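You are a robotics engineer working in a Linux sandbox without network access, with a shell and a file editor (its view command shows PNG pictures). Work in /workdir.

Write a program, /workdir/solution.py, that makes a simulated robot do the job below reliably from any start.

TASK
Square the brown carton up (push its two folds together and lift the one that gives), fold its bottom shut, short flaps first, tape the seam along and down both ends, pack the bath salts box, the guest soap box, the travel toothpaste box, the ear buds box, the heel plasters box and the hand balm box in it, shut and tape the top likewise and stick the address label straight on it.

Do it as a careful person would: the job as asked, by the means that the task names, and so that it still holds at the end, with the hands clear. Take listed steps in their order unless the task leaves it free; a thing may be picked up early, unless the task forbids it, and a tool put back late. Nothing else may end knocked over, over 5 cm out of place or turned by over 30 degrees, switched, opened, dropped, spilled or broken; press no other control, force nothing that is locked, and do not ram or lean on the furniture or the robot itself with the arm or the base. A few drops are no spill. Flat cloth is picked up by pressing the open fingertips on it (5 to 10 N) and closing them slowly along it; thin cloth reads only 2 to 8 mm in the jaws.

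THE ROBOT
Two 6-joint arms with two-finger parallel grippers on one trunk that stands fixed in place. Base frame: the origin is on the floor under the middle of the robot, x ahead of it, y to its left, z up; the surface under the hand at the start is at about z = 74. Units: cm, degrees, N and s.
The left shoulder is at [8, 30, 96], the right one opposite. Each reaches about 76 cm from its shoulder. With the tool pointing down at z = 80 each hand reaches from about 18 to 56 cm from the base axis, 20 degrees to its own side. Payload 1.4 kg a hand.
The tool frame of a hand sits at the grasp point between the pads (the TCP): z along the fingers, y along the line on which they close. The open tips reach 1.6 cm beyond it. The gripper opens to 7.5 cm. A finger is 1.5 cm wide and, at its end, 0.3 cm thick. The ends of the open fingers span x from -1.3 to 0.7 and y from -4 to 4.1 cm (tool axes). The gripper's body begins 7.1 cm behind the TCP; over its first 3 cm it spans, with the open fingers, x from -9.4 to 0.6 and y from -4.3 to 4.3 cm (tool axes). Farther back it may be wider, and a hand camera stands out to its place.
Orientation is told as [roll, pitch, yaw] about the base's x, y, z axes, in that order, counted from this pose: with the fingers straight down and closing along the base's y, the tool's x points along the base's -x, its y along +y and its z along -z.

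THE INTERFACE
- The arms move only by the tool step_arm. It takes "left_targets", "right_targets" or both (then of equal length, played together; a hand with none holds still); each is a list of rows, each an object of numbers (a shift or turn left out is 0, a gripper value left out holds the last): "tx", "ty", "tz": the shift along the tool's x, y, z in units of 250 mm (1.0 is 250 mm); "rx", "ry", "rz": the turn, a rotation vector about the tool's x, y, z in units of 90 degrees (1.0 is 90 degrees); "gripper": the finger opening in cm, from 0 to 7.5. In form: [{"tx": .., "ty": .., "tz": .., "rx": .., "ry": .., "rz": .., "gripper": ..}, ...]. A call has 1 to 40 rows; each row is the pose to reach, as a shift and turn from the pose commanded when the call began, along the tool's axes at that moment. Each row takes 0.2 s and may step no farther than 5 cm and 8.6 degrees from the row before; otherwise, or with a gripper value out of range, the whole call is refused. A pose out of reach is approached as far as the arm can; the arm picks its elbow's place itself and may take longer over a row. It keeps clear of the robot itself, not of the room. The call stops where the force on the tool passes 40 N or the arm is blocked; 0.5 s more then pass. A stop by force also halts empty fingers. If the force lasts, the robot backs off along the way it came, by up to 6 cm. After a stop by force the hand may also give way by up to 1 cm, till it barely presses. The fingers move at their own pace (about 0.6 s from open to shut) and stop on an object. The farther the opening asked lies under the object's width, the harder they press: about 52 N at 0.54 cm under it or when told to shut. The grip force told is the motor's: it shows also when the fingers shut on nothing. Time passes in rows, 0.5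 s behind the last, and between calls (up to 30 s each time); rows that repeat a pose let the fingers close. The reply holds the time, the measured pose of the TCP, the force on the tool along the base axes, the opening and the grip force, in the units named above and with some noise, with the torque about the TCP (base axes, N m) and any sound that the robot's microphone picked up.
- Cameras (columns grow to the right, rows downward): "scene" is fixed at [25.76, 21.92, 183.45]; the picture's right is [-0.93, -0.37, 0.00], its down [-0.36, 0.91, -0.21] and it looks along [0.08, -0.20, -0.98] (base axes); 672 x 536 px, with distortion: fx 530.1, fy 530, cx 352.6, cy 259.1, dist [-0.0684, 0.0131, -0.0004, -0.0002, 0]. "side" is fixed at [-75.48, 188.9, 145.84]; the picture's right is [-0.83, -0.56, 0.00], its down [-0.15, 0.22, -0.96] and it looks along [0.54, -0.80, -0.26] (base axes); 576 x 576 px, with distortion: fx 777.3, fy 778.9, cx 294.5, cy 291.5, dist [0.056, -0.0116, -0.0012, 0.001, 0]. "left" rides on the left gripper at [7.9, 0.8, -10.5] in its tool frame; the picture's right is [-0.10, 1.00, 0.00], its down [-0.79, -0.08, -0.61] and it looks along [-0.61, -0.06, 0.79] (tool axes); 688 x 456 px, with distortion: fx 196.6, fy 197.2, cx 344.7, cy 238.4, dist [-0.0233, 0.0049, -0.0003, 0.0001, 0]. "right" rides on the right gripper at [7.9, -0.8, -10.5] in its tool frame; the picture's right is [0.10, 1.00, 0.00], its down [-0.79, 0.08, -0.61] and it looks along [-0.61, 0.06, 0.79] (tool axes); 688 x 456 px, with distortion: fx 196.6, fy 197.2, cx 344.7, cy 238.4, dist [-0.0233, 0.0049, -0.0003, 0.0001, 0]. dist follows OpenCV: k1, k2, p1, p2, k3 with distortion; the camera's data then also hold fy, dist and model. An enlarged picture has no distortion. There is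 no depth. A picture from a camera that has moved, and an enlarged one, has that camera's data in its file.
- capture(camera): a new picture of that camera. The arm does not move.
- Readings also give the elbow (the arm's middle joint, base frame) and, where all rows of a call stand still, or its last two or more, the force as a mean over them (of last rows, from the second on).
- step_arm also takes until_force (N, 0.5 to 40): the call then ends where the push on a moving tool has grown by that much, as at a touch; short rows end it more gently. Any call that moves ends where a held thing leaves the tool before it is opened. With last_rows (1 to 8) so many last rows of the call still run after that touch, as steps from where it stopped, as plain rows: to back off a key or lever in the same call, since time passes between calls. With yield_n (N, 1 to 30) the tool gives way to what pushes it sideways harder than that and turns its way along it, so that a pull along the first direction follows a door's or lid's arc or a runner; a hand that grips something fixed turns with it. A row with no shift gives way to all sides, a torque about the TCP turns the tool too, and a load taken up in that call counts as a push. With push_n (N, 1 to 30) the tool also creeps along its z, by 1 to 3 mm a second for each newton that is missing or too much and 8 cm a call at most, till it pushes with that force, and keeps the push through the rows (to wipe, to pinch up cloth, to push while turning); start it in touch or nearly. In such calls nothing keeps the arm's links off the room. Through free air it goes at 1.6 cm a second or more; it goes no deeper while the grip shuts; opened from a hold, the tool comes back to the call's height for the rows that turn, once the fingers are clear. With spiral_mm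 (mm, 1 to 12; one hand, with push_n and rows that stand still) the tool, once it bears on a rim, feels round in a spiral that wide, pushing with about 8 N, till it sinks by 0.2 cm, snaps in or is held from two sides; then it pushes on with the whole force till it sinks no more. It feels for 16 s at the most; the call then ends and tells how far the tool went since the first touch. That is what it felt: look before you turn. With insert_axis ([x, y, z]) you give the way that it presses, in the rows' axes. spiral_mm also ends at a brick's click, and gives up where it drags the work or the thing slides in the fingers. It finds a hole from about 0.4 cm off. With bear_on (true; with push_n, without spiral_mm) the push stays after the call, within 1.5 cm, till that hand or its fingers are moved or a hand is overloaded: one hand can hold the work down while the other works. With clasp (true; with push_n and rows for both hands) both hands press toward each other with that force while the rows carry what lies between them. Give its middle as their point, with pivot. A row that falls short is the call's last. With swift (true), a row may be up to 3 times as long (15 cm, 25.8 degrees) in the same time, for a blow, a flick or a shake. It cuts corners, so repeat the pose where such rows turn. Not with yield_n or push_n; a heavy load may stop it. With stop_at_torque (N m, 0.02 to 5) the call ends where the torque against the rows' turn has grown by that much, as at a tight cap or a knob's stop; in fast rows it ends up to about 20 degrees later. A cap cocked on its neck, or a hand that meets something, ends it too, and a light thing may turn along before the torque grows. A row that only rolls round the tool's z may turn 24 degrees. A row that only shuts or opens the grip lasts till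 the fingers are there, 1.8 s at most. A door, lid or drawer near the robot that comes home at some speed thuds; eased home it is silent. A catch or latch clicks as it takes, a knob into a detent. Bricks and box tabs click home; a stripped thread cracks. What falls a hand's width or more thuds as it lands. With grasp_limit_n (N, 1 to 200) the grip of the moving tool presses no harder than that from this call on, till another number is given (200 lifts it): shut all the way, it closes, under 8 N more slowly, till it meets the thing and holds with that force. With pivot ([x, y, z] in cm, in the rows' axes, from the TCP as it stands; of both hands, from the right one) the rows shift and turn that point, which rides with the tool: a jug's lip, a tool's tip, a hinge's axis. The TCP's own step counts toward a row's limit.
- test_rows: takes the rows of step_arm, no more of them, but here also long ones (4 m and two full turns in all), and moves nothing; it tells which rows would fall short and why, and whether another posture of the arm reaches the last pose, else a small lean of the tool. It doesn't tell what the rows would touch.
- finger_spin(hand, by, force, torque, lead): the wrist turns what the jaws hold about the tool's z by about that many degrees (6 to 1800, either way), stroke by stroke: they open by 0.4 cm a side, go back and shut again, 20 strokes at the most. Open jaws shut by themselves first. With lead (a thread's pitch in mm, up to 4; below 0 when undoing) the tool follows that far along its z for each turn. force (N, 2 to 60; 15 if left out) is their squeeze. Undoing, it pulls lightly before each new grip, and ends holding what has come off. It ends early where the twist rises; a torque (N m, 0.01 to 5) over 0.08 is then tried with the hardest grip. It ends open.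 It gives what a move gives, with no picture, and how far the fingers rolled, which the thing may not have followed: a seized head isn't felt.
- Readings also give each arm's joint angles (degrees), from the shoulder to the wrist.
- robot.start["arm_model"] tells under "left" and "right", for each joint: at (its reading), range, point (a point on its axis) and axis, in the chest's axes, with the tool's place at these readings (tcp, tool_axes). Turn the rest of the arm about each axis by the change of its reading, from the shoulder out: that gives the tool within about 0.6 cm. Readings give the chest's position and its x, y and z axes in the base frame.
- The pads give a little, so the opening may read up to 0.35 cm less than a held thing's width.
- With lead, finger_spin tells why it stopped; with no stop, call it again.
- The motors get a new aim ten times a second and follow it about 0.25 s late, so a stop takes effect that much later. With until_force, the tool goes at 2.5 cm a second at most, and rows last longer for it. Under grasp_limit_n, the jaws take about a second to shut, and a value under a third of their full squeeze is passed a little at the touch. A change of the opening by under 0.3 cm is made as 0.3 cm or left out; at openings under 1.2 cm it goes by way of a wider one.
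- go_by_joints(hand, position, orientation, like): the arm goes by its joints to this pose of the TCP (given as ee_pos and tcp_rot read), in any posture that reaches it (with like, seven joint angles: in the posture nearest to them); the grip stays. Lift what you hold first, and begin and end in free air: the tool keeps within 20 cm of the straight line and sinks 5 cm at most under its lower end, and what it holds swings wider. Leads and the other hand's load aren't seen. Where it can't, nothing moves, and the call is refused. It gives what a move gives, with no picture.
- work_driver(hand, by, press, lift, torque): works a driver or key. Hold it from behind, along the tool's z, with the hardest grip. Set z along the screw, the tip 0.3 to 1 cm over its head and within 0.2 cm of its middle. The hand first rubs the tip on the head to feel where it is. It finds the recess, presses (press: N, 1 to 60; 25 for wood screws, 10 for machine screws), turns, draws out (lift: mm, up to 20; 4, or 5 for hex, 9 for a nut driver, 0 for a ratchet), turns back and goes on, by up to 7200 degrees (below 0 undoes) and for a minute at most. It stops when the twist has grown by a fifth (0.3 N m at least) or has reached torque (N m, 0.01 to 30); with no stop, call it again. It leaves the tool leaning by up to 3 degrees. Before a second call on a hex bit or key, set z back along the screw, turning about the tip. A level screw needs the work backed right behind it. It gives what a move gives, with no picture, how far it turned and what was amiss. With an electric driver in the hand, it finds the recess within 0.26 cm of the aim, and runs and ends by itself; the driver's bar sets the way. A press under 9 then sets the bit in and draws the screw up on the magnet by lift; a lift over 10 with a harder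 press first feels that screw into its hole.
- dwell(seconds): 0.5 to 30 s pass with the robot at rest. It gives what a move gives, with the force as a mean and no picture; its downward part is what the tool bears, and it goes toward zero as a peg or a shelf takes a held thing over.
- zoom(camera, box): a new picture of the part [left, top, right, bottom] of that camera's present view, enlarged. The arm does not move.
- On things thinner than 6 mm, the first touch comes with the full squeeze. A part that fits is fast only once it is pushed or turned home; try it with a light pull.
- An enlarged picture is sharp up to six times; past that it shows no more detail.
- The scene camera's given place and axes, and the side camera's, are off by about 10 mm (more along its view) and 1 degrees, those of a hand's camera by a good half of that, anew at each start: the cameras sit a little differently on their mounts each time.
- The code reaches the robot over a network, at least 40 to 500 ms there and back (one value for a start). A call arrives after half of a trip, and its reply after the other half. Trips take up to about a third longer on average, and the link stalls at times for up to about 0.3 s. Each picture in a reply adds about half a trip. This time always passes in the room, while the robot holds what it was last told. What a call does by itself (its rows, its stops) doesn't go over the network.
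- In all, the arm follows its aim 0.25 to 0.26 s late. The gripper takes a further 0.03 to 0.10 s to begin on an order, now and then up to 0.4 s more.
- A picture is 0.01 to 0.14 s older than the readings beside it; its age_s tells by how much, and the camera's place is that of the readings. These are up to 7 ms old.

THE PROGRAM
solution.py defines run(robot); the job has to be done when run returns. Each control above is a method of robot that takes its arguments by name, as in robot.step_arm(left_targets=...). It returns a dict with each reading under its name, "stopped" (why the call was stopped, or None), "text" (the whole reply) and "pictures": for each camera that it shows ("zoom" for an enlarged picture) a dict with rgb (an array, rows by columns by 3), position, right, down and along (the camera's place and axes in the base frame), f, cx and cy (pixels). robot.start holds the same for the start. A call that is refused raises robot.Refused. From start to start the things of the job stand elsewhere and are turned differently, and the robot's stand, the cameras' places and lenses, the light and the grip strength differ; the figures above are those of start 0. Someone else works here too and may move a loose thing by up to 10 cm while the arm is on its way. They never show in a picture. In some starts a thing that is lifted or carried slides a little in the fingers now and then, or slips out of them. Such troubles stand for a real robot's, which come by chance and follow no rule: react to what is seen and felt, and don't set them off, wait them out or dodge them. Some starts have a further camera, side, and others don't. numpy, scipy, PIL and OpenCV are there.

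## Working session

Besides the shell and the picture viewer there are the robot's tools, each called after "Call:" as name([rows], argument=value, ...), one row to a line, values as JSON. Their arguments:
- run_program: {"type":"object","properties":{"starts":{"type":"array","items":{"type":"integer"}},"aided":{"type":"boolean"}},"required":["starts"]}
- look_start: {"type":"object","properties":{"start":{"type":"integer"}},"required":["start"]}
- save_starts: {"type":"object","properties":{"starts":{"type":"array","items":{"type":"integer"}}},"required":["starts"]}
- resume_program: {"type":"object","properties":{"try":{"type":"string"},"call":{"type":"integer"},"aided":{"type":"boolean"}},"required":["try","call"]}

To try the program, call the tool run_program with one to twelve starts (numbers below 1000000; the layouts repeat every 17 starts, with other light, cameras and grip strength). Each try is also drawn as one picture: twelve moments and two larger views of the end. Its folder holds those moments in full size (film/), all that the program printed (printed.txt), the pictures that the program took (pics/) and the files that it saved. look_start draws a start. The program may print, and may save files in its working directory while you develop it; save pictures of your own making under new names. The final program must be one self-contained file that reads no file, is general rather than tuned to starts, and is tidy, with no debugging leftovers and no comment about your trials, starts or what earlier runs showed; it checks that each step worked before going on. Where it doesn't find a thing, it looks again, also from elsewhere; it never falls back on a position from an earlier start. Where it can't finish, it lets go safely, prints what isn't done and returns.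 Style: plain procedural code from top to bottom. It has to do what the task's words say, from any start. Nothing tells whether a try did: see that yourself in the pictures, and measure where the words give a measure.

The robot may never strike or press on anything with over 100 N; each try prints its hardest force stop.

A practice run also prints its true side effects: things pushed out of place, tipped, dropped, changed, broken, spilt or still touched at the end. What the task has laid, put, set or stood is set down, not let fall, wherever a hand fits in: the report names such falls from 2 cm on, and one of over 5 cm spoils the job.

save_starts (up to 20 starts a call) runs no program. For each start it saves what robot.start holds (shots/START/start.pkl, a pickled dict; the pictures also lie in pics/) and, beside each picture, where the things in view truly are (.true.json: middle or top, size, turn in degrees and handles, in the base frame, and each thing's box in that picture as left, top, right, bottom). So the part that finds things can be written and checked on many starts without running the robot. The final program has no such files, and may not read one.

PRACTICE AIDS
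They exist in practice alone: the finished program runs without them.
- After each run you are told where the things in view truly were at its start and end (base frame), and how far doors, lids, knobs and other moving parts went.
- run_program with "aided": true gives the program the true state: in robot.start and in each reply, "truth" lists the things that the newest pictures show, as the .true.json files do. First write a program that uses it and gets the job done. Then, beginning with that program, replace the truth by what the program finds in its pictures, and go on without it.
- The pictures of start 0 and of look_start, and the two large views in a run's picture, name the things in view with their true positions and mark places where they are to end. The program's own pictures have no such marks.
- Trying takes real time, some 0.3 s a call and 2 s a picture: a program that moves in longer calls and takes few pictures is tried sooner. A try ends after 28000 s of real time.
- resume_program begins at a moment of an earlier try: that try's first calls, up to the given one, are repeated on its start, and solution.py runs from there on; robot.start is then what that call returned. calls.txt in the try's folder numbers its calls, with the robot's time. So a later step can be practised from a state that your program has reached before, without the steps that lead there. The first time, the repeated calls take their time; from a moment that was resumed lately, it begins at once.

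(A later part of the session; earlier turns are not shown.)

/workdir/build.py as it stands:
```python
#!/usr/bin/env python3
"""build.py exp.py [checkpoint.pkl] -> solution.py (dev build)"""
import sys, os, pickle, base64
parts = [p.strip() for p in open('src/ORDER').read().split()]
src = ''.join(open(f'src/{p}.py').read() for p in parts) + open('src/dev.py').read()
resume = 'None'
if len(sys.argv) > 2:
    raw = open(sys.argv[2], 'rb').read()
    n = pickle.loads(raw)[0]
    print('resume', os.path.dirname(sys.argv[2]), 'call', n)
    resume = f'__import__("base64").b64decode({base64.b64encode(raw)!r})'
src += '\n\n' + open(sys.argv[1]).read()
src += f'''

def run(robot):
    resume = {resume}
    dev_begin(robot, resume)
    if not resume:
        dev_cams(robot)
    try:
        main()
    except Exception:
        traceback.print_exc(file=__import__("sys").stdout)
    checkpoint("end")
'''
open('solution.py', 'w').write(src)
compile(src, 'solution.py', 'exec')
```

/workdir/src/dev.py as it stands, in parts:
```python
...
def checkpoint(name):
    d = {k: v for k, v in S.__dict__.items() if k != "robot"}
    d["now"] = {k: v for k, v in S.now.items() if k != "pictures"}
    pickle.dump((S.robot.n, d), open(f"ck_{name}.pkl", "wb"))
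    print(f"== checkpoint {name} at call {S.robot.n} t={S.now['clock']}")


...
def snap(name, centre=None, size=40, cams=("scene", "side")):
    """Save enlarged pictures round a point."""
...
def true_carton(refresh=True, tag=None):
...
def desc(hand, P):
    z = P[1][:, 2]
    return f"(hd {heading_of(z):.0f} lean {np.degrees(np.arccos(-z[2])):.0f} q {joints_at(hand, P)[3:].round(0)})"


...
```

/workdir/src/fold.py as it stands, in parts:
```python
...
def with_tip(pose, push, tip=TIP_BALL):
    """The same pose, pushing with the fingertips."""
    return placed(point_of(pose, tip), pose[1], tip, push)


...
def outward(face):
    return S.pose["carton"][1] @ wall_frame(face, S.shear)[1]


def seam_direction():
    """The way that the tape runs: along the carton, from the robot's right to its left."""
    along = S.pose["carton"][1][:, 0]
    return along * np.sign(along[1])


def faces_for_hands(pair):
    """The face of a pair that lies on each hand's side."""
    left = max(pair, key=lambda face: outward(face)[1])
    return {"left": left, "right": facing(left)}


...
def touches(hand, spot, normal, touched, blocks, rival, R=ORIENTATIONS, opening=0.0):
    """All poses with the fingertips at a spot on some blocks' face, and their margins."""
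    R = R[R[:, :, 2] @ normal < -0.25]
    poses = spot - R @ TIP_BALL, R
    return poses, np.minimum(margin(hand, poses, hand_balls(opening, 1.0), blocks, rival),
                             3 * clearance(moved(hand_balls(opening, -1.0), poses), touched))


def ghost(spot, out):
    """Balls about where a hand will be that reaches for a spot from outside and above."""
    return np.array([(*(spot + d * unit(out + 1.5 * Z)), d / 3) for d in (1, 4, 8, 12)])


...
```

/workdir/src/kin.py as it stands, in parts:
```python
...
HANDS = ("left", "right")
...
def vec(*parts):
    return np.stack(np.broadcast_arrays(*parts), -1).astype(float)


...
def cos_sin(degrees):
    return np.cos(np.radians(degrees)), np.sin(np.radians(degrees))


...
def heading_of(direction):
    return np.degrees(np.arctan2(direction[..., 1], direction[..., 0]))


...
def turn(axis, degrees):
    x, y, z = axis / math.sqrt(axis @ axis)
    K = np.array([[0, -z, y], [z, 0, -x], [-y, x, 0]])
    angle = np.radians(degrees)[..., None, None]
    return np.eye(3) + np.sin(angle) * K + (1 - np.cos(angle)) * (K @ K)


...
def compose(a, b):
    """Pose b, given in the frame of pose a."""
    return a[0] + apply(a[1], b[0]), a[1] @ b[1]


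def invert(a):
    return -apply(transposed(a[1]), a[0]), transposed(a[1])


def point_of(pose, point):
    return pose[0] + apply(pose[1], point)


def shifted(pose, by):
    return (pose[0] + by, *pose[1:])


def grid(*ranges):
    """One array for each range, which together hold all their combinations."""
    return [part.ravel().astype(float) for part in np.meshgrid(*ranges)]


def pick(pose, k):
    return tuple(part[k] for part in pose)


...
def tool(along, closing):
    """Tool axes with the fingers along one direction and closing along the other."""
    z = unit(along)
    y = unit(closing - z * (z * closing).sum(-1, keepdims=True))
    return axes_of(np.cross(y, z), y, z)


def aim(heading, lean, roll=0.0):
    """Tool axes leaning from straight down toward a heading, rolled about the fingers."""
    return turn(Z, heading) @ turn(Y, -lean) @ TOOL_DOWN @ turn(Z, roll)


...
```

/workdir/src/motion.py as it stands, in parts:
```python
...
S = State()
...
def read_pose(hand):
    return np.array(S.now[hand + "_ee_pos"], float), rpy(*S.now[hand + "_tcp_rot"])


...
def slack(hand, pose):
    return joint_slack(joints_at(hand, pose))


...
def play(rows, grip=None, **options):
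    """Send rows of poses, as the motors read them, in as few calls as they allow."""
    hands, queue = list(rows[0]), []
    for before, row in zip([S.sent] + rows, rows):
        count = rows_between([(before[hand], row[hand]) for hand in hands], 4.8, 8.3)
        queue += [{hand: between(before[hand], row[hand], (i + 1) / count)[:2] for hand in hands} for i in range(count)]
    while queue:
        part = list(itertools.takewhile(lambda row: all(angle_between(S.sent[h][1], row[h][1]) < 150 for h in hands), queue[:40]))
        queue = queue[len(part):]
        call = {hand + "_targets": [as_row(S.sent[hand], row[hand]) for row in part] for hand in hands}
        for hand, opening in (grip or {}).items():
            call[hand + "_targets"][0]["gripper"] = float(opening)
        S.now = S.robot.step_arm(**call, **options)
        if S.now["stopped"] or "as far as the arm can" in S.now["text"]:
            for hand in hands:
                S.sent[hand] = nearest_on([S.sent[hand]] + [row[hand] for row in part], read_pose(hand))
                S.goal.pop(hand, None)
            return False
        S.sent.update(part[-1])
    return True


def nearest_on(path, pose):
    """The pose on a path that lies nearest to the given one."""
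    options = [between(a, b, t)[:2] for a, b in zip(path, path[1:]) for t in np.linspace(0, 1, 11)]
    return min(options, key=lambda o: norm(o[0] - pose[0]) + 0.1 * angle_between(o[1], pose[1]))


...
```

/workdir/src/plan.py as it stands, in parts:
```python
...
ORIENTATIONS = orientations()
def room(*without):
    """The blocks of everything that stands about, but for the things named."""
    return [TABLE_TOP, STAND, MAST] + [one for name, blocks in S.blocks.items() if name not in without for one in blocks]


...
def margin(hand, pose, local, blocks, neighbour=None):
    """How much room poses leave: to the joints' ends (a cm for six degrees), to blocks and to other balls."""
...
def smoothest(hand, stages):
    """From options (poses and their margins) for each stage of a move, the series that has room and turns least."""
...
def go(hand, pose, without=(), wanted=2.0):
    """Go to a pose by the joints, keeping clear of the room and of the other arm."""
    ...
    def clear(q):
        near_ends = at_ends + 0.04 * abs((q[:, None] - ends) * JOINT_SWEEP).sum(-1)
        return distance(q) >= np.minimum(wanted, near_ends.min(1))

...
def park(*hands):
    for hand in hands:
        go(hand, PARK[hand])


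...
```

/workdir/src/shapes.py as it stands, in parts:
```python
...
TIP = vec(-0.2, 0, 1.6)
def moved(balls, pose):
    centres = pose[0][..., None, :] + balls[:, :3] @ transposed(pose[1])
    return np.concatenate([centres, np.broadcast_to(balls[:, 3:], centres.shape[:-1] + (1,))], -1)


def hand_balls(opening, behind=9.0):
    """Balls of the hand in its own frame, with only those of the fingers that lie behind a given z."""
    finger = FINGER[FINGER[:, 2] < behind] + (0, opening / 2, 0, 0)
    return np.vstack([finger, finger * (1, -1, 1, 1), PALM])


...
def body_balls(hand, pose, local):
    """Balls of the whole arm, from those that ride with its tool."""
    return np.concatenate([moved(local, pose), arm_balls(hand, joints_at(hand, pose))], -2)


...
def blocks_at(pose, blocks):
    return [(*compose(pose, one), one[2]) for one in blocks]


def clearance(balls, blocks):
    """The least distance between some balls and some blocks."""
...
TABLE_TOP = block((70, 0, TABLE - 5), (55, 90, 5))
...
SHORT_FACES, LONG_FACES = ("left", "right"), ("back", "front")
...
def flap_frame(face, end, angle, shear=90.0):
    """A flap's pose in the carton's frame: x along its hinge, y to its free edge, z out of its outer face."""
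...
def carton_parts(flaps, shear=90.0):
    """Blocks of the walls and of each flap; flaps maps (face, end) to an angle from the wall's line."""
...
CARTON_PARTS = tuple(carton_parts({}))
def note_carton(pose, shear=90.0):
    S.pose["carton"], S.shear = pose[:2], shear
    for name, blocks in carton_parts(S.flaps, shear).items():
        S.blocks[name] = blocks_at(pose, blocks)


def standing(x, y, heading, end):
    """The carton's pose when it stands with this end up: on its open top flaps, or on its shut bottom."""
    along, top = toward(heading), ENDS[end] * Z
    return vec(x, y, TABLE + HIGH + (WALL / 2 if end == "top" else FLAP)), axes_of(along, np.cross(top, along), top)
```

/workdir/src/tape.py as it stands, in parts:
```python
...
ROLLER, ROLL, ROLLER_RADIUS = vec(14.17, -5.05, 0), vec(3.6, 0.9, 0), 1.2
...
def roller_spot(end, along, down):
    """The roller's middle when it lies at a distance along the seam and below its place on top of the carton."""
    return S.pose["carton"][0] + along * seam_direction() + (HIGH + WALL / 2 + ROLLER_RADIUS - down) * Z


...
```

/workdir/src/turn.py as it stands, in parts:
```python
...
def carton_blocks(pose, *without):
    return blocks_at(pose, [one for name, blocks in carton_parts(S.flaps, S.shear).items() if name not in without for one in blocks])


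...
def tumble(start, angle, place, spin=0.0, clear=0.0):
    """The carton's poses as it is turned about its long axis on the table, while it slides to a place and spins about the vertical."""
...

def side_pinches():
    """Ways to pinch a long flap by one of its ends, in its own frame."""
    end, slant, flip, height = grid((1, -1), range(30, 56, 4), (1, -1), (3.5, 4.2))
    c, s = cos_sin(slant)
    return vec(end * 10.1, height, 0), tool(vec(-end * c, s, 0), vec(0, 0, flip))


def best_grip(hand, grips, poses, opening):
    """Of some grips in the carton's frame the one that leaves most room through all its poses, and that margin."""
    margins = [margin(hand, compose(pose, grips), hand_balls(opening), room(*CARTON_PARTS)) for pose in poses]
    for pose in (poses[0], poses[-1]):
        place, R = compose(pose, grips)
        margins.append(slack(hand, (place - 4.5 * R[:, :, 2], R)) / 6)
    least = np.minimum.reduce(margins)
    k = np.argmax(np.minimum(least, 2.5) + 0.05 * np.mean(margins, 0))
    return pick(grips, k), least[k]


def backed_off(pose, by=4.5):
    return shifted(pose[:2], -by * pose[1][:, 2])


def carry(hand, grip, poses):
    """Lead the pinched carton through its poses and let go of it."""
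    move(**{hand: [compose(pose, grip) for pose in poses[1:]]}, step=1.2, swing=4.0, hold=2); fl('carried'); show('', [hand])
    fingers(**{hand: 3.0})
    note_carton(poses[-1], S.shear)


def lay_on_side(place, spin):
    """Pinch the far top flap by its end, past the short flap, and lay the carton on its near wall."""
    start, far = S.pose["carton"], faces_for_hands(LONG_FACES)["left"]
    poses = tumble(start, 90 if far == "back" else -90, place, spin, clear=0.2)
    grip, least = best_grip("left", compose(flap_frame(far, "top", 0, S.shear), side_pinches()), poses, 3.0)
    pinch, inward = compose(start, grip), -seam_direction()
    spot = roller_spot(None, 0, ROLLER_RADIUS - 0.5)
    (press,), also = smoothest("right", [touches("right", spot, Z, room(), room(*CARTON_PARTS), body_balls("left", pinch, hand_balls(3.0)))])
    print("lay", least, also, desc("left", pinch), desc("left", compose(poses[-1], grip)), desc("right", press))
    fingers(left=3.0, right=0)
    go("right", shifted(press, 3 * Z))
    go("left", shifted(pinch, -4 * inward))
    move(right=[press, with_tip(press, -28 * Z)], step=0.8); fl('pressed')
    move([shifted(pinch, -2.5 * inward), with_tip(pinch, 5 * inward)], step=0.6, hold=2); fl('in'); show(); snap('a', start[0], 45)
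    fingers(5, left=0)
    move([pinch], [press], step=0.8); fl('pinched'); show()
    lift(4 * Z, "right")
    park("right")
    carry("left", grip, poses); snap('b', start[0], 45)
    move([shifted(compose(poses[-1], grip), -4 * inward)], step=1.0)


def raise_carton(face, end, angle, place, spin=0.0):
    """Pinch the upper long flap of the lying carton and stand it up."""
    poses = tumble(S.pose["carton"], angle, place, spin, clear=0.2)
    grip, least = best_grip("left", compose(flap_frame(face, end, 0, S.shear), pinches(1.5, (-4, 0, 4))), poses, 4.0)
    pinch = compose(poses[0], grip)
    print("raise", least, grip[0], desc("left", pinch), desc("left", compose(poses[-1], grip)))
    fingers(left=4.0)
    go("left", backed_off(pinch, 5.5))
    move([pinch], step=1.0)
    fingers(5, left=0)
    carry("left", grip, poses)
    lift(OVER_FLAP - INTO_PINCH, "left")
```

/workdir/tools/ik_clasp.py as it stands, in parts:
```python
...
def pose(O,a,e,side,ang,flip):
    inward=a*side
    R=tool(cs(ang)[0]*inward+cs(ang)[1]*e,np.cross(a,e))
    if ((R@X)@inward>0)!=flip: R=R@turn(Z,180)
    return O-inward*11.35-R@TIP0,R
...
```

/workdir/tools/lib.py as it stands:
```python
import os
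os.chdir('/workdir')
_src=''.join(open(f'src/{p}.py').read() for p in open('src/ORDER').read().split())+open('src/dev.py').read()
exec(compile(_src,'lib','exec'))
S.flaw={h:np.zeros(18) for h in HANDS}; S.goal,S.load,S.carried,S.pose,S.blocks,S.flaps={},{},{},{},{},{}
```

View /workdir/runs/058_start5/film.png

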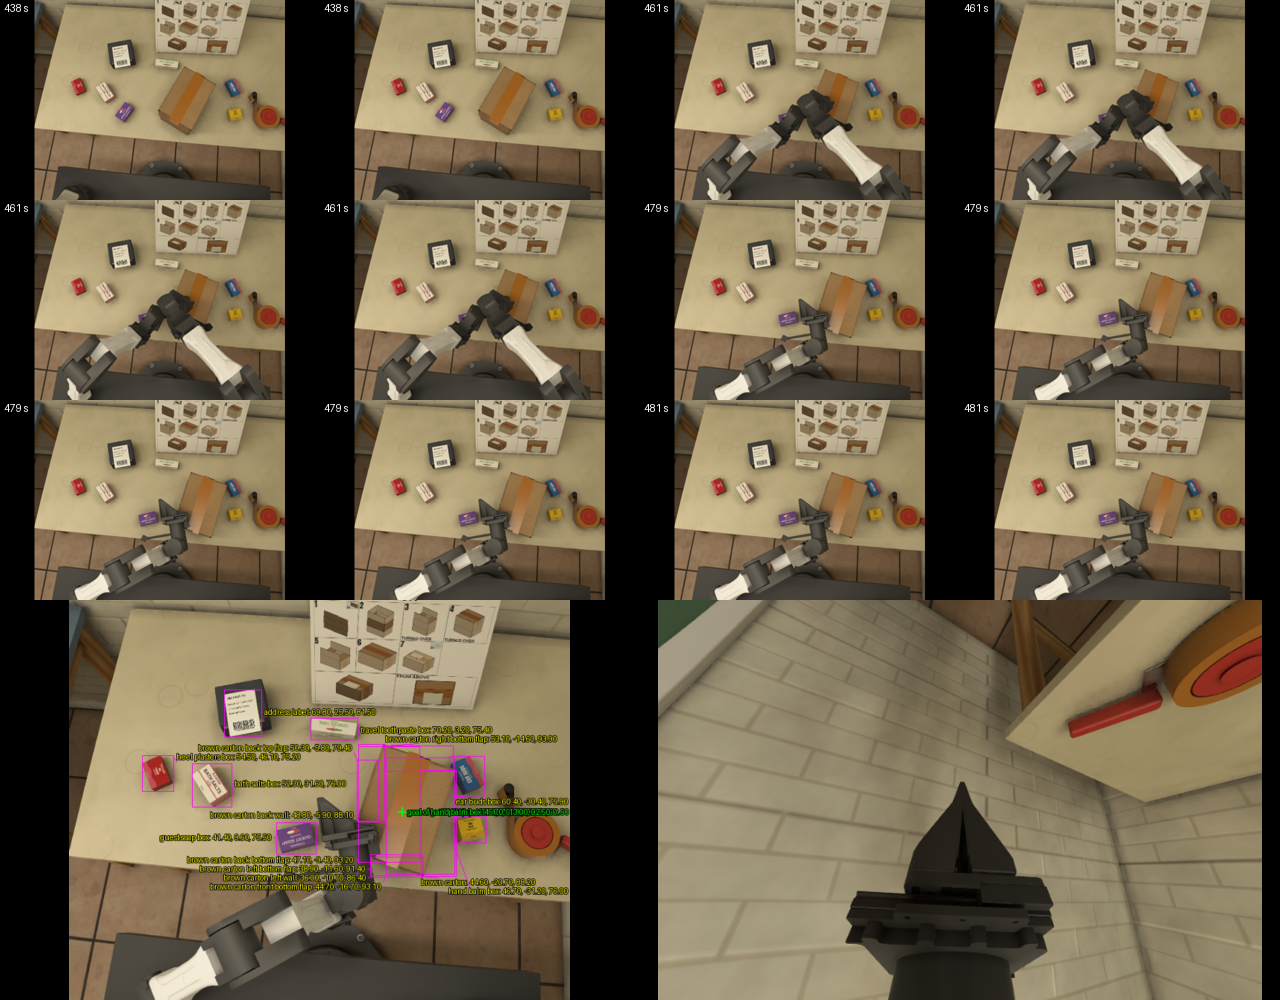

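```bash
cd /workdir && cat > tmp/t.py <<'E'
exec(open('tools/lib.py').read())
n,d=pickle.load(open('runs/052_start5/ck_laid.pkl','rb')); S.__dict__.update(d)
start=S.pose['carton']
poses = tumble(start, 90, vec(49,-11,0), -15, clear=0.2)
grip, least = best_grip("left", compose(flap_frame('back', "top", 0, S.shear), side_pinches()), poses, 3.0)
pinch=compose(start,grip)
S.now['left_finger_gap']=3
def move(left=None,**k):
    for p in left:
        b=body_balls('left',p,hand_balls(3))
        print(point_of(p,TIP).round(1), desc('left',p), clearance(b,S.blocks['guest soap box']).round(1), clearance(b,carton_blocks(start)).round(1))
    return True
go('left',shifted(pinch,4*seam_direction()))
E
python3 tmp/t.py | tail -12
```

```text
[45.6 33.2 79.5] (hd 19 lean 28 q [  9.  -6. -16.]) 7.5 99.0
[45.8 30.6 78.3] (hd 16 lean 28 q [  7.  -6. -17.]) 5.1 99.0
[46.1 28.  78.2] (hd 12 lean 29 q [  6.  -6. -16.]) 3.1 99.0
[46.2 25.4 78. ] (hd 8 lean 30 q [  4.  -6. -16.]) 1.1 99.0
[46.1 22.8 77.8] (hd 4 lean 31 q [  3.  -6. -15.]) 0.6 99.0
[45.8 20.2 77.7] (hd -1 lean 31 q [  1.  -6. -14.]) 0.4 99.0
[45.4 17.5 77.5] (hd -5 lean 32 q [ -0.  -6. -14.]) 0.2 99.0
[44.8 14.9 77.4] (hd -9 lean 33 q [ -1.  -6. -13.]) 0.6 6.4
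[44.  12.3 77.3] (hd -13 lean 34 q [ -3.  -6. -12.]) 2.9 3.8
[43.1  9.8 77.1] (hd -17 lean 34 q [ -4.  -6. -12.]) 5.6 1.0
[41.9  7.3 77. ] (hd -21 lean 35 q [ -6.  -6. -11.]) 8.2 -1.0
[40.6  4.9 76.9] (hd -25 lean 36 q [ -7.  -6. -10.]) 10.5 -0.9
```

```bash
cd /workdir && python3 - <<'E'
s=open('src/plan.py').read()
s=s.replace("at_ends + 0.04 * abs","at_ends + 0.15 * abs")
open('src/plan.py','w').write(s)
s=open('src/motion.py').read()
s=s.replace("""                S.sent[hand] = nearest_on([S.sent[hand]] + [row[hand] for row in part], read_pose(hand))
""","""                way = [S.sent[hand]] + [row[hand] for row in part]
                S.sent[hand] = read_pose(hand) if "the measured one" in S.now["text"] else nearest_on(way, read_pose(hand))
""")
open('src/motion.py','w').write(s)
s=open('src/turn.py').read()
a=s.index("def best_grip"); b=s.index("def backed_off")
s=s[:a]+'''def best_grip(hand, grips, poses, opening, touched):
    """Of some grips in the carton's frame the one that leaves most room through all its poses, and that margin."""
    margins = [margin(hand, compose(pose, grips), hand_balls(opening), room(*CARTON_PARTS)) for pose in poses]
    margins.append(2 * clearance(moved(hand_balls(opening, -0.5), compose(poses[0], grips)), carton_blocks(poses[0], *touched)))
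    for pose in (poses[0], poses[-1]):
        place, R = compose(pose, grips)
        margins.append(slack(hand, (place - 4.5 * R[:, :, 2], R)) / 6)
    least = np.minimum.reduce(margins)
    k = np.argmax(np.minimum(least, 2.5) + 0.05 * np.mean(margins, 0))
    return pick(grips, k), least[k]


'''+s[b:]
s=s.replace("side_pinches()), poses, 3.0)","side_pinches()), poses, 3.0, [(face, 'top') for face in (far, *SHORT_FACES)])").replace("poses, 4.0)","poses, 4.0, [(face, end)])")
s=s.replace("""    (press,), also = smoothest("right", [touches("right", spot, Z, room(), room(*CARTON_PARTS), body_balls("left", pinch, hand_balls(3.0)))])
""","""    options, margins = touches("right", spot, Z, room(), room(*CARTON_PARTS), body_balls("left", pinch, hand_balls(3.0)) + (0, 0, 0, 4))
    press, also = pick(options, np.argmax(margins)), margins.max()
""").replace("spot = roller_spot(None, 0, ROLLER_RADIUS - 0.5)","spot = roller_spot(None, -2, ROLLER_RADIUS - 0.5)").replace('go("left", shifted(pinch, -4 * inward))','go("left", shifted(pinch, -5.5 * inward))').replace("-4 * inward)], step=1.0)","-5.5 * inward)], step=1.0)")
s=s.replace("range(30, 56, 4), (1, -1), (3.5, 4.2))","range(28, 50, 3), (1, -1), (3.5, 4.0, 4.5))")
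open('src/turn.py','w').write(s)
E
cat > tmp/t.py <<'E'
exec(open('tools/lib.py').read())
n,d=pickle.load(open('runs/052_start5/ck_laid.pkl','rb')); S.__dict__.update(d)
def move(**k): return True
def fingers(*a,**k): pass
def go(h,p,**k): print('go',h,margin(h,p,hand_balls(3),room()))
def fl(*a): pass
show=snap=fl
def lift(*a): pass
lay_on_side(vec(49,-11,0),-15)
raise_carton('back','top',90,vec(48,-7,0),15)
E
python3 tmp/t.py | tail -12
```

```text
lay -1.7912408357462422 5.78453487288629 (hd -25 lean 62 q [-54. -10.  -7.]) (hd -12 lean 90 q [-84. -37.  90.]) (hd 28 lean 24 q [47. -4. 81.])
go right 2.3746555883142126
go left 0.22555137040839668Traceback (most recent call last):
  File "/workdir/tmp/t.py", line 9, in <module>
    lay_on_side(vec(49,-11,0),-15)
    ~~~~~~~~~~~^^^^^^^^^^^^^^^^^^^
  File "lib", line 1073, in lay_on_side
TypeError: move() takes 0 positional arguments but 1 was given
```

```bash
cd /workdir && cat > tmp/t.py <<'E'
exec(open('tools/lib.py').read())
n,d=pickle.load(open('runs/052_start5/ck_laid.pkl','rb')); S.__dict__.update(d)
start=S.pose['carton']
poses = tumble(start, 90, vec(49,-11,0), -15, clear=0.2)
sp=side_pinches()
g=compose(flap_frame('back', "top", 0, S.shear), sp)
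P=compose(start,g)
own=clearance(moved(hand_balls(3,-0.5),P), carton_blocks(start,('back','top'),('left','top'),('right','top')))
tab=clearance(moved(hand_balls(3),P),[TABLE_TOP])
ms=[margin('left',compose(p,g),hand_balls(3),room(*CARTON_PARTS)) for p in poses]
for k in range(len(own)):
    if ms[0][k]>-3: print(sp[0][k], desc('left',pick(P,k)), own[k].round(1), tab[k].round(1), np.array(ms)[:,k].round(1))
E
python3 tmp/t.py | tail -32
```

```text
[-10.1   3.5   0. ] (hd -25 lean 62 q [-54. -10.  -7.]) -0.9 0.2 [0.2 4.3 7.1 7.2 5.7 3.5 0.7]
[-10.1   4.    0. ] (hd -25 lean 62 q [-55. -10.  -7.]) -0.9 -0.3 [-0.3  3.8  7.1  7.   5.6  3.4  0.7]
[-10.1   4.5   0. ] (hd -25 lean 62 q [-56. -10.  -7.]) -0.9 -0.8 [-0.8  3.4  6.9  6.8  5.5  3.3  0.7]
[-10.1   3.5   0. ] (hd -25 lean 59 q [-48. -10.  -7.]) -1.2 1.0 [1.  5.1 7.6 7.8 6.5 4.  1. ]
[-10.1   4.    0. ] (hd -25 lean 59 q [-49. -10.  -7.]) -1.2 0.5 [0.5 4.6 7.5 7.8 6.4 3.9 0.9]
[-10.1   4.5   0. ] (hd -25 lean 59 q [-50. -10.  -7.]) -1.2 -0.0 [-0.   4.1  7.5  7.7  6.3  3.8  0.9]
[-10.1   3.5   0. ] (hd -25 lean 56 q [-41.  -9.  -8.]) -1.2 1.8 [1.8 5.8 8.  8.3 7.4 4.6 1.2]
[-10.1   4.    0. ] (hd -25 lean 56 q [-43.  -9.  -8.]) -1.2 1.3 [1.3 5.3 8.  8.2 7.2 4.5 1.2]
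[-10.1   4.5   0. ] (hd -25 lean 56 q [-44.  -9.  -8.]) -1.2 0.8 [0.8 4.9 7.9 8.1 7.1 4.4 1.1]
[-10.1   3.5   0. ] (hd -25 lean 53 q [-35.  -9.  -8.]) -1.1 2.5 [2.5 6.4 8.5 8.8 7.8 5.2 1.5]
[-10.1   4.    0. ] (hd -25 lean 53 q [-36.  -9.  -8.]) -1.1 2.0 [2.  5.9 8.5 8.7 7.9 5.1 1.4]
[-10.1   4.5   0. ] (hd -25 lean 53 q [-37.  -9.  -8.]) -1.1 1.5 [1.5 5.5 8.4 8.6 7.9 5.  1.4]
[-10.1   3.5   0. ] (hd -25 lean 50 q [-29.  -8.  -8.]) -1.4 2.7 [2.7 6.4 9.  8.7 7.4 5.9 1.7]
[-10.1   4.    0. ] (hd -25 lean 50 q [-30.  -8.  -8.]) -1.4 2.2 [2.2 5.9 8.9 8.8 7.5 5.8 1.7]
[-10.1   4.5   0. ] (hd -25 lean 50 q [-31.  -8.  -8.]) -1.4 1.7 [1.7 5.4 8.5 8.9 7.6 5.7 1.6]
[-10.1   3.5   0. ] (hd -25 lean 47 q [-23.  -7.  -9.]) -1.1 2.7 [2.7 6.3 9.3 8.4 7.  5.9 2. ]
[-10.1   4.    0. ] (hd -25 lean 47 q [-24.  -7.  -9.]) -1.1 2.2 [2.2 5.8 8.9 8.5 7.1 6.  1.9]
[-10.1   4.5   0. ] (hd -25 lean 47 q [-25.  -7.  -9.]) -1.1 1.7 [1.7 5.4 8.5 8.6 7.2 6.1 1.9]
[-10.1   3.5   0. ] (hd -25 lean 44 q [-18.  -7.  -9.]) -1.7 2.6 [2.6 6.3 9.3 8.2 6.6 5.4 2.3]
[-10.1   4.    0. ] (hd -25 lean 44 q [-19.  -7.  -9.]) -1.7 2.1 [2.1 5.8 8.9 8.3 6.7 5.5 2.2]
[-10.1   4.5   0. ] (hd -25 lean 44 q [-19.  -7.  -9.]) -1.7 1.6 [1.6 5.3 8.4 8.3 6.8 5.6 2.2]
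[-10.1   3.5   0. ] (hd -25 lean 41 q [-12.  -6.  -9.]) -2.0 2.6 [2.6 6.3 9.3 8.  6.3 4.9 2.5]
[-10.1   4.    0. ] (hd -25 lean 41 q [-13.  -6.  -9.]) -2.0 2.1 [2.1 5.8 8.8 8.  6.3 5.  2.5]
[-10.1   4.5   0. ] (hd -25 lean 41 q [-14.  -6.  -9.]) -2.0 1.6 [1.6 5.3 8.4 8.1 6.4 5.1 2.5]
```

```bash
cd /workdir && cat >> tmp/t.py <<'E'
k=[i for i in range(len(own)) if ms[0][i]>-3 and abs(sp[0][i][1]-4)<0.1][3]
B=moved(hand_balls(3,-0.5),pick(P,k)); L=hand_balls(3,-0.5)
for name,bl in carton_parts(S.flaps,S.shear).items():
    c=clearance(B[:,None],blocks_at(start,bl)); print(name,c.min().round(1),L[c.argmin()])
E
python3 tmp/t.py | tail -9
```

```text
walls -1.1 [-8.3 -3.3 -8.3  1.3]
('left', 'top') -0.7 [-2.   -2.3  -2.7   0.75]
('left', 'bottom') 0.6 [ -8.2   0.  -10.4   1.8]
('right', 'top') 99.0 [ 0.1  2.  -1.2  0.5]
('right', 'bottom') 12.7 [-8.6 -3.2 -6.5  1.1]
('back', 'top') 1.3 [-1.3 -2.  -1.2  0.5]
('back', 'bottom') 1.2 [ -8.2   0.  -10.4   1.8]
('front', 'top') 99.0 [ 0.1  2.  -1.2  0.5]
('front', 'bottom') 3.7 [-8.3 -3.3 -8.3  1.3]
```

```bash
cd /workdir && cat > tmp/t.py <<'E'
exec(open('tools/lib.py').read())
S.flaps={(f,'bottom'):90 for f in SHORT_FACES+LONG_FACES}
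note_carton(standing(48.8,-7.4,-25,'bottom'),90)
start=S.pose['carton']
def sp():
    end, slant, flip, height, along = grid((1, -1), range(34, 47, 2), (1, -1), (2.5,3.0,3.5, 4.0),(10.3,))
    c, s = cos_sin(slant)
    return vec(end * along, height, 0), tool(vec(-end * c, s, 0), vec(0, 0, flip))
for hand in HANDS:
 for face,ang in (('back',90),('front',-90)):
  for place in ((48,-7),(52,-7),(48,0),(48,-12)):
    for spin in (0,-20,20):
        poses=tumble(start,ang,vec(*place,0),spin)
        g,m=best_grip(hand,compose(flap_frame(face,'top',0),sp()),poses,3,[(face,'top'),('left','top'),('right','top')])
        if m>-0.5: print(hand,face,place,spin,round(m,1),g[0],desc(hand,compose(poses[0],g)),desc(hand,compose(poses[-1],g)))
E
python3 tmp/t.py
```

```text
right back (48, -7) -20 1.5 [-10.3   -7.67   7.55] (hd -25 lean 50 q [ 36.  50. -96.]) (hd -5 lean 90 q [-65.  65. -90.])
right back (52, -7) 0 0.8 [-10.3   -7.67   7.55] (hd -25 lean 54 q [ 34.  54. -96.]) (hd 11 lean 90 q [-76.  46. -90.])
right back (52, -7) -20 1.5 [-10.3   -7.67   7.55] (hd -25 lean 50 q [ 36.  50. -96.]) (hd -5 lean 90 q [-61.  61. -90.])
right back (48, 0) 0 -0.4 [-10.3   -7.67   9.05] (hd -25 lean 52 q [ 33.  52. -96.]) (hd 13 lean 90 q [-67.  53. -90.])
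right back (48, 0) -20 1.5 [-10.3   -7.67   7.55] (hd -25 lean 50 q [ 36.  50. -96.]) (hd -5 lean 90 q [-52.  69. -90.])
right back (48, -12) -20 1.5 [-10.3   -7.67   7.55] (hd -25 lean 50 q [ 36.  50. -96.]) (hd -5 lean 90 q [-74.  62. -90.])
```

```bash
cd /workdir && python3 - <<'E'
s=open('src/turn.py').read()
a=s.index("def side_pinches"); b=s.index("def best_grip")
s=s[:a]+s[b:]
a=s.index("def lay_on_side"); b=s.index("def raise_carton")
s=s[:a]+'''def lay_on_side(place, spin):
    """Pinch the far top flap by its end, past the short flap, and lay the carton on its near wall."""
    start, far = S.pose["carton"], faces_for_hands(LONG_FACES)["left"]
    poses = tumble(start, 90 if far == "back" else -90, place, spin, clear=0.2)
    inward = -seam_direction()
    pinch = point_of(compose(start, flap_frame(far, "top", 0, S.shear)), 3.2 * Y) - 10.3 * inward, aim(heading_of(inward), 50, 180)
    grip = compose(invert(start), pinch)
    spot = roller_spot(None, -3, ROLLER_RADIUS - 0.5)
    options, margins = touches("left", spot, Z, room(), room(*CARTON_PARTS), body_balls("right", pinch, hand_balls(3.0)) + (0, 0, 0, 4))
    press, also = pick(options, np.argmax(margins)), margins.max()
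    print("lay", also, desc("right", pinch), desc("right", compose(poses[-1], grip)), desc("left", press))
    fingers(right=3.0, left=0)
    go("right", shifted(pinch, -4.5 * inward + Z))
    go("left", shifted(press, 3 * Z))
    move([press, with_tip(press, -28 * Z)], step=0.8); fl('pressed')
    move(right=[shifted(pinch, -2.5 * inward), with_tip(pinch, 6 * inward)], step=0.6, hold=2); fl('in'); show(); snap('a', start[0], 45)
    fingers(5, right=0)
    move([press], [pinch], step=0.8); fl('pinched'); show()
    lift(4 * Z, "left")
    park("left")
    carry("right", grip, poses); snap('b', start[0], 45)
    move(right=[backed_off(compose(poses[-1], grip), 5)], step=1.0)


'''+s[b:]
open('src/turn.py','w').write(s)
E
cat > tmp/t.py <<'E'
exec(open('tools/lib.py').read())
n,d=pickle.load(open('runs/052_start5/ck_laid.pkl','rb')); S.__dict__.update(d)
def move(*a,**k): return True
def fingers(*a,**k): pass
def go(h,p,**k): print('go',h,margin(h,p,hand_balls(3),room()))
def fl(*a): pass
show=snap=fl
def lift(*a): pass
lay_on_side(vec(50,-7,0),-20)
raise_carton('back','top',90,vec(48,-7,0),20)
E
python3 tmp/t.py | tail -12
cat > exp/e41.py <<'E'
def main():
    lay_on_side(vec(50,-7,0),-20); park('right'); true_carton(2,tag='lying'); checkpoint('lying')
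    raise_carton('back','top',90,vec(48,-7,0),20); park('left'); true_carton(2,tag='up')
    snap('c',S.pose['carton'][0],45); checkpoint('upright')
E
python3 build.py exp/e41.py runs/052_start5/ck_laid.pkl
```

```text
lay 2.6224591867479727 (hd -25 lean 50 q [ 36.  49. -98.]) (hd -5 lean 90 q [-58.  62. -89.]) (hd -78 lean 48 q [30. 33. 74.])
go right 1.2312602954560665
go left 2.039943439708654
go left 6.358346172033676
raise 2.9836206278657436 [ 0.4  -7.66 11.1 ] (hd -75 lean 90 q [-53.  64. -90.]) (hd -25 lean 60 q [ -3. -23. -16.])
go left 1.2240381815639276
resume runs/052_start5 call 223
```

Call:
resume_program(try="runs/052_start5", call=223, aided=true)

```text
start 5: the program ran to its end; ended at 539 s after 40 calls; force stops 0; side effects: none; picture: runs/059_start5/film.png
truly, at the start (base frame, cm): brown carton middle [50.3, 3.5, 74.2], turned -90.0 degrees; bath salts box middle [52.3, 31.6, 76.0], turned -140.0 degrees; brown carton inside top [45.8, 3.5, 81.8], turned -90.0 degrees; guest soap box middle [43.6, 20.6, 75.5], turned 149.0 degrees; travel toothpaste box middle [70.2, 3.2, 75.4], turned -93.0 degrees; ear buds box middle [60.4, -30.4, 75.9], turned 28.0 degrees; heel plasters box middle [54.5, 46.1, 75.2], turned -149.0 degrees; hand balm box middle [46.7, -31.2, 76.0], turned -75.0 degrees; address label middle [69.8, 25.5, 81.5], turned -74.0 degrees; brown carton back bottom flap middle [41.3, -11.5, 75.1], turned to 0.0 degrees (shut 90.0, open 0.0); brown carton right bottom flap middle [41.7, -15.0, 74.4], turned to -0.0 degrees (shut 90.0, open 0.0); brown carton back wall middle [50.2, -11.5, 75.1], turned to 178.0 degrees (shut 90.0, open 0.0); brown carton front bottom flap middle [41.4, 3.5, 74.2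], turned to 0.0 degrees (shut 90.0, open 0.0); brown carton left bottom flap middle [41.8, 7.0, 74.8], turned to 0.0 degrees (shut 90.0, open 0.0); brown carton left wall middle [50.3, 7.0, 74.8], turned to 2.0 degrees (shut 90.0, open 0.0); brown carton back top flap middle [59.1, -11.5, 75.1], turned to 0.0 degrees (shut 90.0, open 0.0)
truly, at the end (base frame, cm): brown carton middle [44.4, -17.2, 86.6], turned -37.0 degrees; bath salts box middle [52.3, 31.6, 76.0], turned -140.0 degrees; brown carton inside top [48.9, -11.0, 91.1], turned -37.0 degrees; guest soap box middle [43.6, 21.0, 75.5], turned 151.0 degrees; travel toothpaste box middle [70.2, 3.2, 75.4], turned -93.0 degrees; ear buds box middle [60.4, -30.4, 75.9], turned 28.0 degrees; heel plasters box middle [54.5, 46.1, 75.2], turned -149.0 degrees; hand balm box middle [46.7, -31.2, 76.0], turned -75.0 degrees; address label middle [69.8, 25.5, 81.5], turned -74.0 degrees; red tape gun middle [45.7, -49.8, 76.9], turned 62.0 degrees
truly, parts that move: brown carton back bottom flap turns from 90 (shut) to 0 (open) degrees: 0 at the start, 0 to 90.4 on the way, 90.3 at the end; brown carton right bottom flap turns from 90 (shut) to 0 (open) degrees: -0 at the start, -0 to 90.9 on the way, 90.1 at the end; brown carton back wall turns from 90 (shut) to 0 (open) degrees: 178 at the start, 92.6 to 178 on the way, 92.6 at the end; brown carton front bottom flap turns from 90 (shut) to 0 (open) degrees: 0 at the start, 0 to 90.3 on the way, 90.3 at the end; brown carton left bottom flap turns from 90 (shut) to 0 (open) degrees: 0 at the start, 0 to 94.1 on the way, 94 at the end; brown carton left wall turns from 90 (shut) to 0 (open) degrees: 2 at the start, 2 to 87.4 on the way, 87.4 at the end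; brown carton back top flap turns from 90 (shut) to 0 (open) degrees: 0 at the start, 0 to 1.9 on the way, 1.3 at the end; brown carton right wall turns from 90 (shut) to 0 (open) degrees: 87.4 at the start, 87.4 to 87.4 on the way, 87.4 at the end
lay 2.6224591867479727 (hd -25 lean 50 q [ 36.  49. -98.]) (hd -5 lean 90 q [-58.  62. -89.]) (hd -78 lean 48 q [30. 33. 74.])
  [call 229 step_arm: stopped in row 33 (left hand): the arm was blocked (hand on something outside); the commanded pose is now the ]
229 pressed bbf=90 bw=93 fbf=90 lbf=94 ltf=1 rbf=91 rw=87 [45.4, -14.3, 86.6] -25.0 90
230 in bbf=90 bw=93 fbf=90 lbf=94 ltf=4 lw=87 rbf=91 [46.6, -14.3, 86.6] -34.0 90
230 l tip=[51.8 -9.3 92.2] lag=[ 0.3 -0.3 0.3] F=[-7. 4. -1.] gap=0.0
230 r tip=[45.1 2.6 77.4] lag=[-1.  0.7 -0.2] F=[-1. 6. 0.] gap=2.98
234 pinched bbf=90 bw=93 fbf=90 lbf=94 ltf=1 lw=87 rbf=91 [46.7, -14.3, 86.6] -34.0 90
234 l tip=[51.8 -9.2 92.1] lag=[-0.2 0.2 -0.2] F=[-2. 2. 1.] gap=0.0
234 r tip=[44.7 2.7 77.3] lag=[-0.6 0.5 -0.1] F=[ 1. -4. 2.] gap=0.0
238 carried bbf=90 btf=1 bw=93 fbf=90 lbf=94 ltf=2 lw=87 [46.5, -14.2, 86.6] -34.0 90
238 r tip=[50.5 5.8 88.6] lag=[-0.1 0.1 0.9] F=[-3. -4. 3.] gap=0.0
few truth points 2
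== checkpoint lying at call 248 t=506.8
raise 2.983620627865734 [ 0.4  -7.66 11.1 ] (hd -75 lean 90 q [-50.  61. -90.]) (hd -25 lean 60 q [ -3. -23. -16.])
253 carried bbf=90 bw=93 fbf=90 lbf=94 lw=87 rbf=90 rw=87 [44.4, -17.2, 86.6] -37.0 90
253 l tip=[ 47. -15.4 92.4] lag=[-0.5 0.7 -2.7] F=[-2. 3. 5.] gap=0.0
few truth points 2
== checkpoint upright at call 263 t=538.6
== checkpoint end at call 263 t=538.6
```

```bash
cd /workdir && python3 - <<'E'
s=open('src/turn.py').read()
s=s.replace("spot = roller_spot(None, -3, ROLLER_RADIUS - 0.5)","spot = roller_spot(None, -1, ROLLER_RADIUS - 0.5) + 5 * outward(far)").replace("-28 * Z","-22 * Z")
s=s.replace("press, also = pick(options, np.argmax(margins)), margins.max()","k = np.argmax(np.minimum(margins, 1.0) - options[1][:, 2, 2]); press, also = pick(options, k), margins[k]")
open('src/turn.py','w').write(s)
E
python3 tmp/t.py | head -4; python3 build.py exp/e41.py runs/052_start5/ck_laid.pkl
```

```text
lay 1.1871228948384775 (hd -25 lean 50 q [ 36.  49. -98.]) (hd -5 lean 90 q [-58.  62. -89.]) (hd -83 lean 24 q [  73.   22. -103.])
go right 1.2312602954560665
go left -6.509869148034793
go left 6.358346172033676
resume runs/052_start5 call 223
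```

Call:
resume_program(try="runs/052_start5", call=223, aided=true)

```text
start 5: the program ran to its end; ended at 452 s after 3 calls; force stops 0; side effects: none; picture: runs/060_start5/film.png
truly, at the start (base frame, cm): brown carton middle [50.3, 3.5, 74.2], turned -90.0 degrees; bath salts box middle [52.3, 31.6, 76.0], turned -140.0 degrees; brown carton inside top [45.8, 3.5, 81.8], turned -90.0 degrees; guest soap box middle [43.6, 20.6, 75.5], turned 149.0 degrees; travel toothpaste box middle [70.2, 3.2, 75.4], turned -93.0 degrees; ear buds box middle [60.4, -30.4, 75.9], turned 28.0 degrees; heel plasters box middle [54.5, 46.1, 75.2], turned -149.0 degrees; hand balm box middle [46.7, -31.2, 76.0], turned -75.0 degrees; address label middle [69.8, 25.5, 81.5], turned -74.0 degrees; brown carton back bottom flap middle [41.3, -11.5, 75.1], turned to 0.0 degrees (shut 90.0, open 0.0); brown carton right bottom flap middle [41.7, -15.0, 74.4], turned to -0.0 degrees (shut 90.0, open 0.0); brown carton back wall middle [50.2, -11.5, 75.1], turned to 178.0 degrees (shut 90.0, open 0.0); brown carton front bottom flap middle [41.4, 3.5, 74.2], turned to 0.0 degrees (shut 90.0, open 0.0); brown carton left bottom flap middle [41.8, 7.0, 74.8], turned to 0.0 degrees (shut 90.0, open 0.0); brown carton left wall middle [50.3, 7.0, 74.8], turned to 2.0 degrees (shut 90.0, open 0.0); brown carton back top flap middle [59.1, -11.5, 75.1], turned to 0.0 degrees (shut 90.0, open 0.0)
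truly, at the end (base frame, cm): brown carton middle [45.4, -14.3, 86.6], turned -25.0 degrees; bath salts box middle [52.3, 31.6, 76.0], turned -140.0 degrees; brown carton inside top [48.6, -7.3, 91.1], turned -25.0 degrees; guest soap box middle [43.6, 21.0, 75.5], turned 151.0 degrees; travel toothpaste box middle [70.2, 3.2, 75.4], turned -93.0 degrees; ear buds box middle [60.4, -30.4, 75.9], turned 28.0 degrees; heel plasters box middle [54.5, 46.1, 75.2], turned -149.0 degrees; hand balm box middle [46.7, -31.2, 76.0], turned -75.0 degrees; address label middle [69.8, 25.5, 81.5], turned -74.0 degrees; brown carton left top flap middle [38.8, -2.8, 78.2], turned to 1.2 degrees (shut 90.0, open 0.0); brown carton left wall middle [38.8, -2.7, 86.6], turned to 87.4 degrees (shut 90.0, open 0.0); brown carton back top flap middle [52.4, -0.7, 77.8], turned to 1.9 degrees (shut 90.0, open 0.0); brown carton left bottom flap middle [42.1, -4.5, 91.1], turned to 94.1 degrees (shut 90.0, open 0.0); brown carton back wall middle [52.4, -0.6, 86.6], turned to 92.6 degrees (shut 90.0, open 0.0); brown carton back bottom flap middle [50.8, -4.0, 91.7], turned to 90.3 degrees (shut 90.0, open 0.0); brown carton front top flap middle [45.4, -14.2, 77.8], turned to 1.0 degrees (shut 90.0, open 0.0)
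truly, parts that move: brown carton back bottom flap turns from 90 (shut) to 0 (open) degrees: 0 at the start, 0 to 90.3 on the way, 90.3 at the end; brown carton right bottom flap turns from 90 (shut) to 0 (open) degrees: -0 at the start, -0 to 90.9 on the way, 90.9 at the end; brown carton back wall turns from 90 (shut) to 0 (open) degrees: 178 at the start, 92.6 to 178 on the way, 92.6 at the end; brown carton front bottom flap turns from 90 (shut) to 0 (open) degrees: 0 at the start, 0 to 90.3 on the way, 90.3 at the end; brown carton left bottom flap turns from 90 (shut) to 0 (open) degrees: 0 at the start, 0 to 94.1 on the way, 94.1 at the end; brown carton left wall turns from 90 (shut) to 0 (open) degrees: 2 at the start, 2 to 87.4 on the way, 87.4 at the end; brown carton back top flap turns from 90 (shut) to 0 (open) degrees: 0 at the start, 0 to 1.9 on the way, 1.9 at the end; brown carton right wall turns from 90 (shut) to 0 (open) degrees: 87.4 at the start, 87.4 to 87.4 on the way, 87.4 at the end
lay 1.1871228948384775 (hd -25 lean 50 q [ 36.  49. -98.]) (hd -5 lean 90 q [-58.  62. -89.]) (hd -83 lean 24 q [  73.   22. -103.])
Traceback (most recent call last):
  File "solution.py", line 1280, in run
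    main()
    ~~~~^^
  File "solution.py", line 1269, in main
    lay_on_side(vec(50,-7,0),-20); park('right'); true_carton(2,tag='lying'); checkpoint('lying')
    ~~~~~~~~~~~^^^^^^^^^^^^^^^^^^
  File "solution.py", line 1065, in lay_on_side
    go("left", shifted(press, 3 * Z))
    ~~^^^^^^^^^^^^^^^^^^^^^^^^^^^^^^^
  File "solution.py", line 586, in go
    raise Trouble("a place is out of reach")
<run_path>.Trouble: a place is out of reach
== checkpoint end at call 226 t=452.4
```

```bash
cd /workdir && python3 - <<'E'
s=open('src/fold.py').read()
s=s.replace("def ghost(",'''def best_touch(hand, spot, normal, rival, R=ORIENTATIONS, opening=0.0):
    """The pose that presses most squarely on a spot of the carton and leaves room, and its margin."""
    poses, margins = touches(hand, spot, normal, room(), room(*CARTON_PARTS), rival, R, opening)
    margins = np.minimum(margins, slack(hand, shifted(poses, 3 * normal)) / 6)
    k = np.argmax(np.minimum(margins, 2.0) - poses[1][:, :, 2] @ normal)
    return pick(poses, k), margins[k]


def ghost(''')
open('src/fold.py','w').write(s)
s=open('src/turn.py').read()
a=s.index("    options, margins = touches("); b=s.index('    print("lay"')
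s=s[:a]+'''    press, also = best_touch("left", spot, Z, body_balls("right", pinch, hand_balls(3.0)) + (0, 0, 0, 3))
'''+s[b:]
open('src/turn.py','w').write(s)
E
python3 tmp/t.py | head -4; python3 build.py exp/e41.py runs/052_start5/ck_laid.pkl
```

```text
lay 2.1283963572518494 (hd -25 lean 50 q [ 36.  49. -98.]) (hd -5 lean 90 q [-58.  62. -89.]) (hd -55 lean 24 q [  55.   13. -105.])
go right 1.2312602954560665
go left 2.1310962240846245
go left 6.358346172033676
resume runs/052_start5 call 223
```

Call:
resume_program(try="runs/052_start5", call=223, aided=true)

```text
start 5: the program ran to its end; ended at 537 s after 38 calls; force stops 0; side effects: none; picture: runs/061_start5/film.png
truly, at the start (base frame, cm): brown carton middle [50.3, 3.5, 74.2], turned -90.0 degrees; bath salts box middle [52.3, 31.6, 76.0], turned -140.0 degrees; brown carton inside top [45.8, 3.5, 81.8], turned -90.0 degrees; guest soap box middle [43.6, 20.6, 75.5], turned 149.0 degrees; travel toothpaste box middle [70.2, 3.2, 75.4], turned -93.0 degrees; ear buds box middle [60.4, -30.4, 75.9], turned 28.0 degrees; heel plasters box middle [54.5, 46.1, 75.2], turned -149.0 degrees; hand balm box middle [46.7, -31.2, 76.0], turned -75.0 degrees; address label middle [69.8, 25.5, 81.5], turned -74.0 degrees; brown carton back bottom flap middle [41.3, -11.5, 75.1], turned to 0.0 degrees (shut 90.0, open 0.0); brown carton right bottom flap middle [41.7, -15.0, 74.4], turned to -0.0 degrees (shut 90.0, open 0.0); brown carton back wall middle [50.2, -11.5, 75.1], turned to 178.0 degrees (shut 90.0, open 0.0); brown carton front bottom flap middle [41.4, 3.5, 74.2], turned to 0.0 degrees (shut 90.0, open 0.0); brown carton left bottom flap middle [41.8, 7.0, 74.8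], turned to 0.0 degrees (shut 90.0, open 0.0); brown carton left wall middle [50.3, 7.0, 74.8], turned to 2.0 degrees (shut 90.0, open 0.0); brown carton back top flap middle [59.1, -11.5, 75.1], turned to 0.0 degrees (shut 90.0, open 0.0)
truly, at the end (base frame, cm): brown carton middle [51.3, 0.3, 79.2], turned -28.0 degrees; bath salts box middle [52.3, 31.6, 76.0], turned -140.0 degrees; brown carton inside top [47.8, -6.5, 74.8], turned -28.0 degrees; guest soap box middle [43.6, 21.0, 75.5], turned 151.0 degrees; travel toothpaste box middle [70.2, 3.2, 75.4], turned -93.0 degrees; ear buds box middle [60.4, -30.4, 75.9], turned 28.0 degrees; heel plasters box middle [54.5, 46.1, 75.2], turned -149.0 degrees; hand balm box middle [46.7, -31.2, 76.0], turned -75.0 degrees; address label middle [69.8, 25.5, 81.5], turned -74.0 degrees; red tape gun middle [45.7, -49.8, 76.9], turned 62.0 degrees
truly, parts that move: brown carton back bottom flap turns from 90 (shut) to 0 (open) degrees: 0 at the start, 0 to 90.3 on the way, 90.3 at the end; brown carton right bottom flap turns from 90 (shut) to 0 (open) degrees: -0 at the start, -0 to 90.9 on the way, 90.9 at the end; brown carton back wall turns from 90 (shut) to 0 (open) degrees: 178 at the start, 92.6 to 178 on the way, 92.6 at the end; brown carton front bottom flap turns from 90 (shut) to 0 (open) degrees: 0 at the start, 0 to 90.3 on the way, 90.3 at the end; brown carton left bottom flap turns from 90 (shut) to 0 (open) degrees: 0 at the start, 0 to 94.1 on the way, 92.8 at the end; brown carton left wall turns from 90 (shut) to 0 (open) degrees: 2 at the start, 2 to 87.4 on the way, 87.4 at the end; brown carton back top flap turns from 90 (shut) to 0 (open) degrees: 0 at the start, -3.7 to 1.9 on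 the way, 0.6 at the end; brown carton right wall turns from 90 (shut) to 0 (open) degrees: 87.4 at the start, 87.4 to 87.4 on the way, 87.4 at the end
lay 2.1283963572518494 (hd -25 lean 50 q [ 36.  49. -98.]) (hd -5 lean 90 q [-58.  62. -89.]) (hd -55 lean 24 q [  55.   13. -105.])
228 pressed bbf=90 bw=93 fbf=90 lbf=94 ltf=1 lw=87 rbf=91 [45.4, -14.3, 86.6] -25.0 90
229 in bbf=90 btf=2 bw=93 fbf=90 lbf=94 ltf=16 rbf=91 [45.4, -14.3, 86.6] -25.0 90
229 l tip=[51.5 -3.2 90.9] lag=[ 0.5 -0.3 0.9] F=[-1. 0. 24.] gap=0.0
229 r tip=[43.6 3.7 77. ] lag=[ 0.5 -0.5 0.1] F=[-6. 7. -1.] gap=2.98
233 pinched bbf=90 bw=93 fbf=90 lbf=94 ltf=12 rbf=91 [45.5, -14.5, 86.6] -25.0 90
233 l tip=[51.9 -3.8 92. ] lag=[ 0.  0.3 -0.1] F=[-5. 2. -1.] gap=0.0
233 r tip=[43.5 3.5 77. ] lag=[ 0.6 -0.2 0.1] F=[-1. -1. 0.] gap=0.24
236 carried bbf=90 btf=-3 bw=93 fbf=90 ftf=2 lbf=93 ltf=4 lw=87 [49.1, -8.4, 74.4] -45.0 2
236 r tip=[50.3 5.8 90.1] lag=[ 0.1 0.1 -0.5] F=[-2. -3. 4.] gap=0.24
few truth points 1
== checkpoint lying at call 246 t=503.9
raise 2.9836206278657462 [ 0.4  -7.66 11.1 ] (hd -75 lean 90 q [-56.  63. -90.]) (hd -25 lean 60 q [ -3. -23. -16.])
251 carried bbf=90 btf=1 bw=93 ftf=1 ltf=2 lw=87 rw=87 [51.2, 0.5, 81.0] -26.0 92
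251 l tip=[ 46.5 -14.8 90.9] lag=[-0.  0. -1.2] F=[-4. 6. 4.] gap=0.27
few truth points 2
== checkpoint upright at call 261 t=536.5
== checkpoint end at call 261 t=536.5
```

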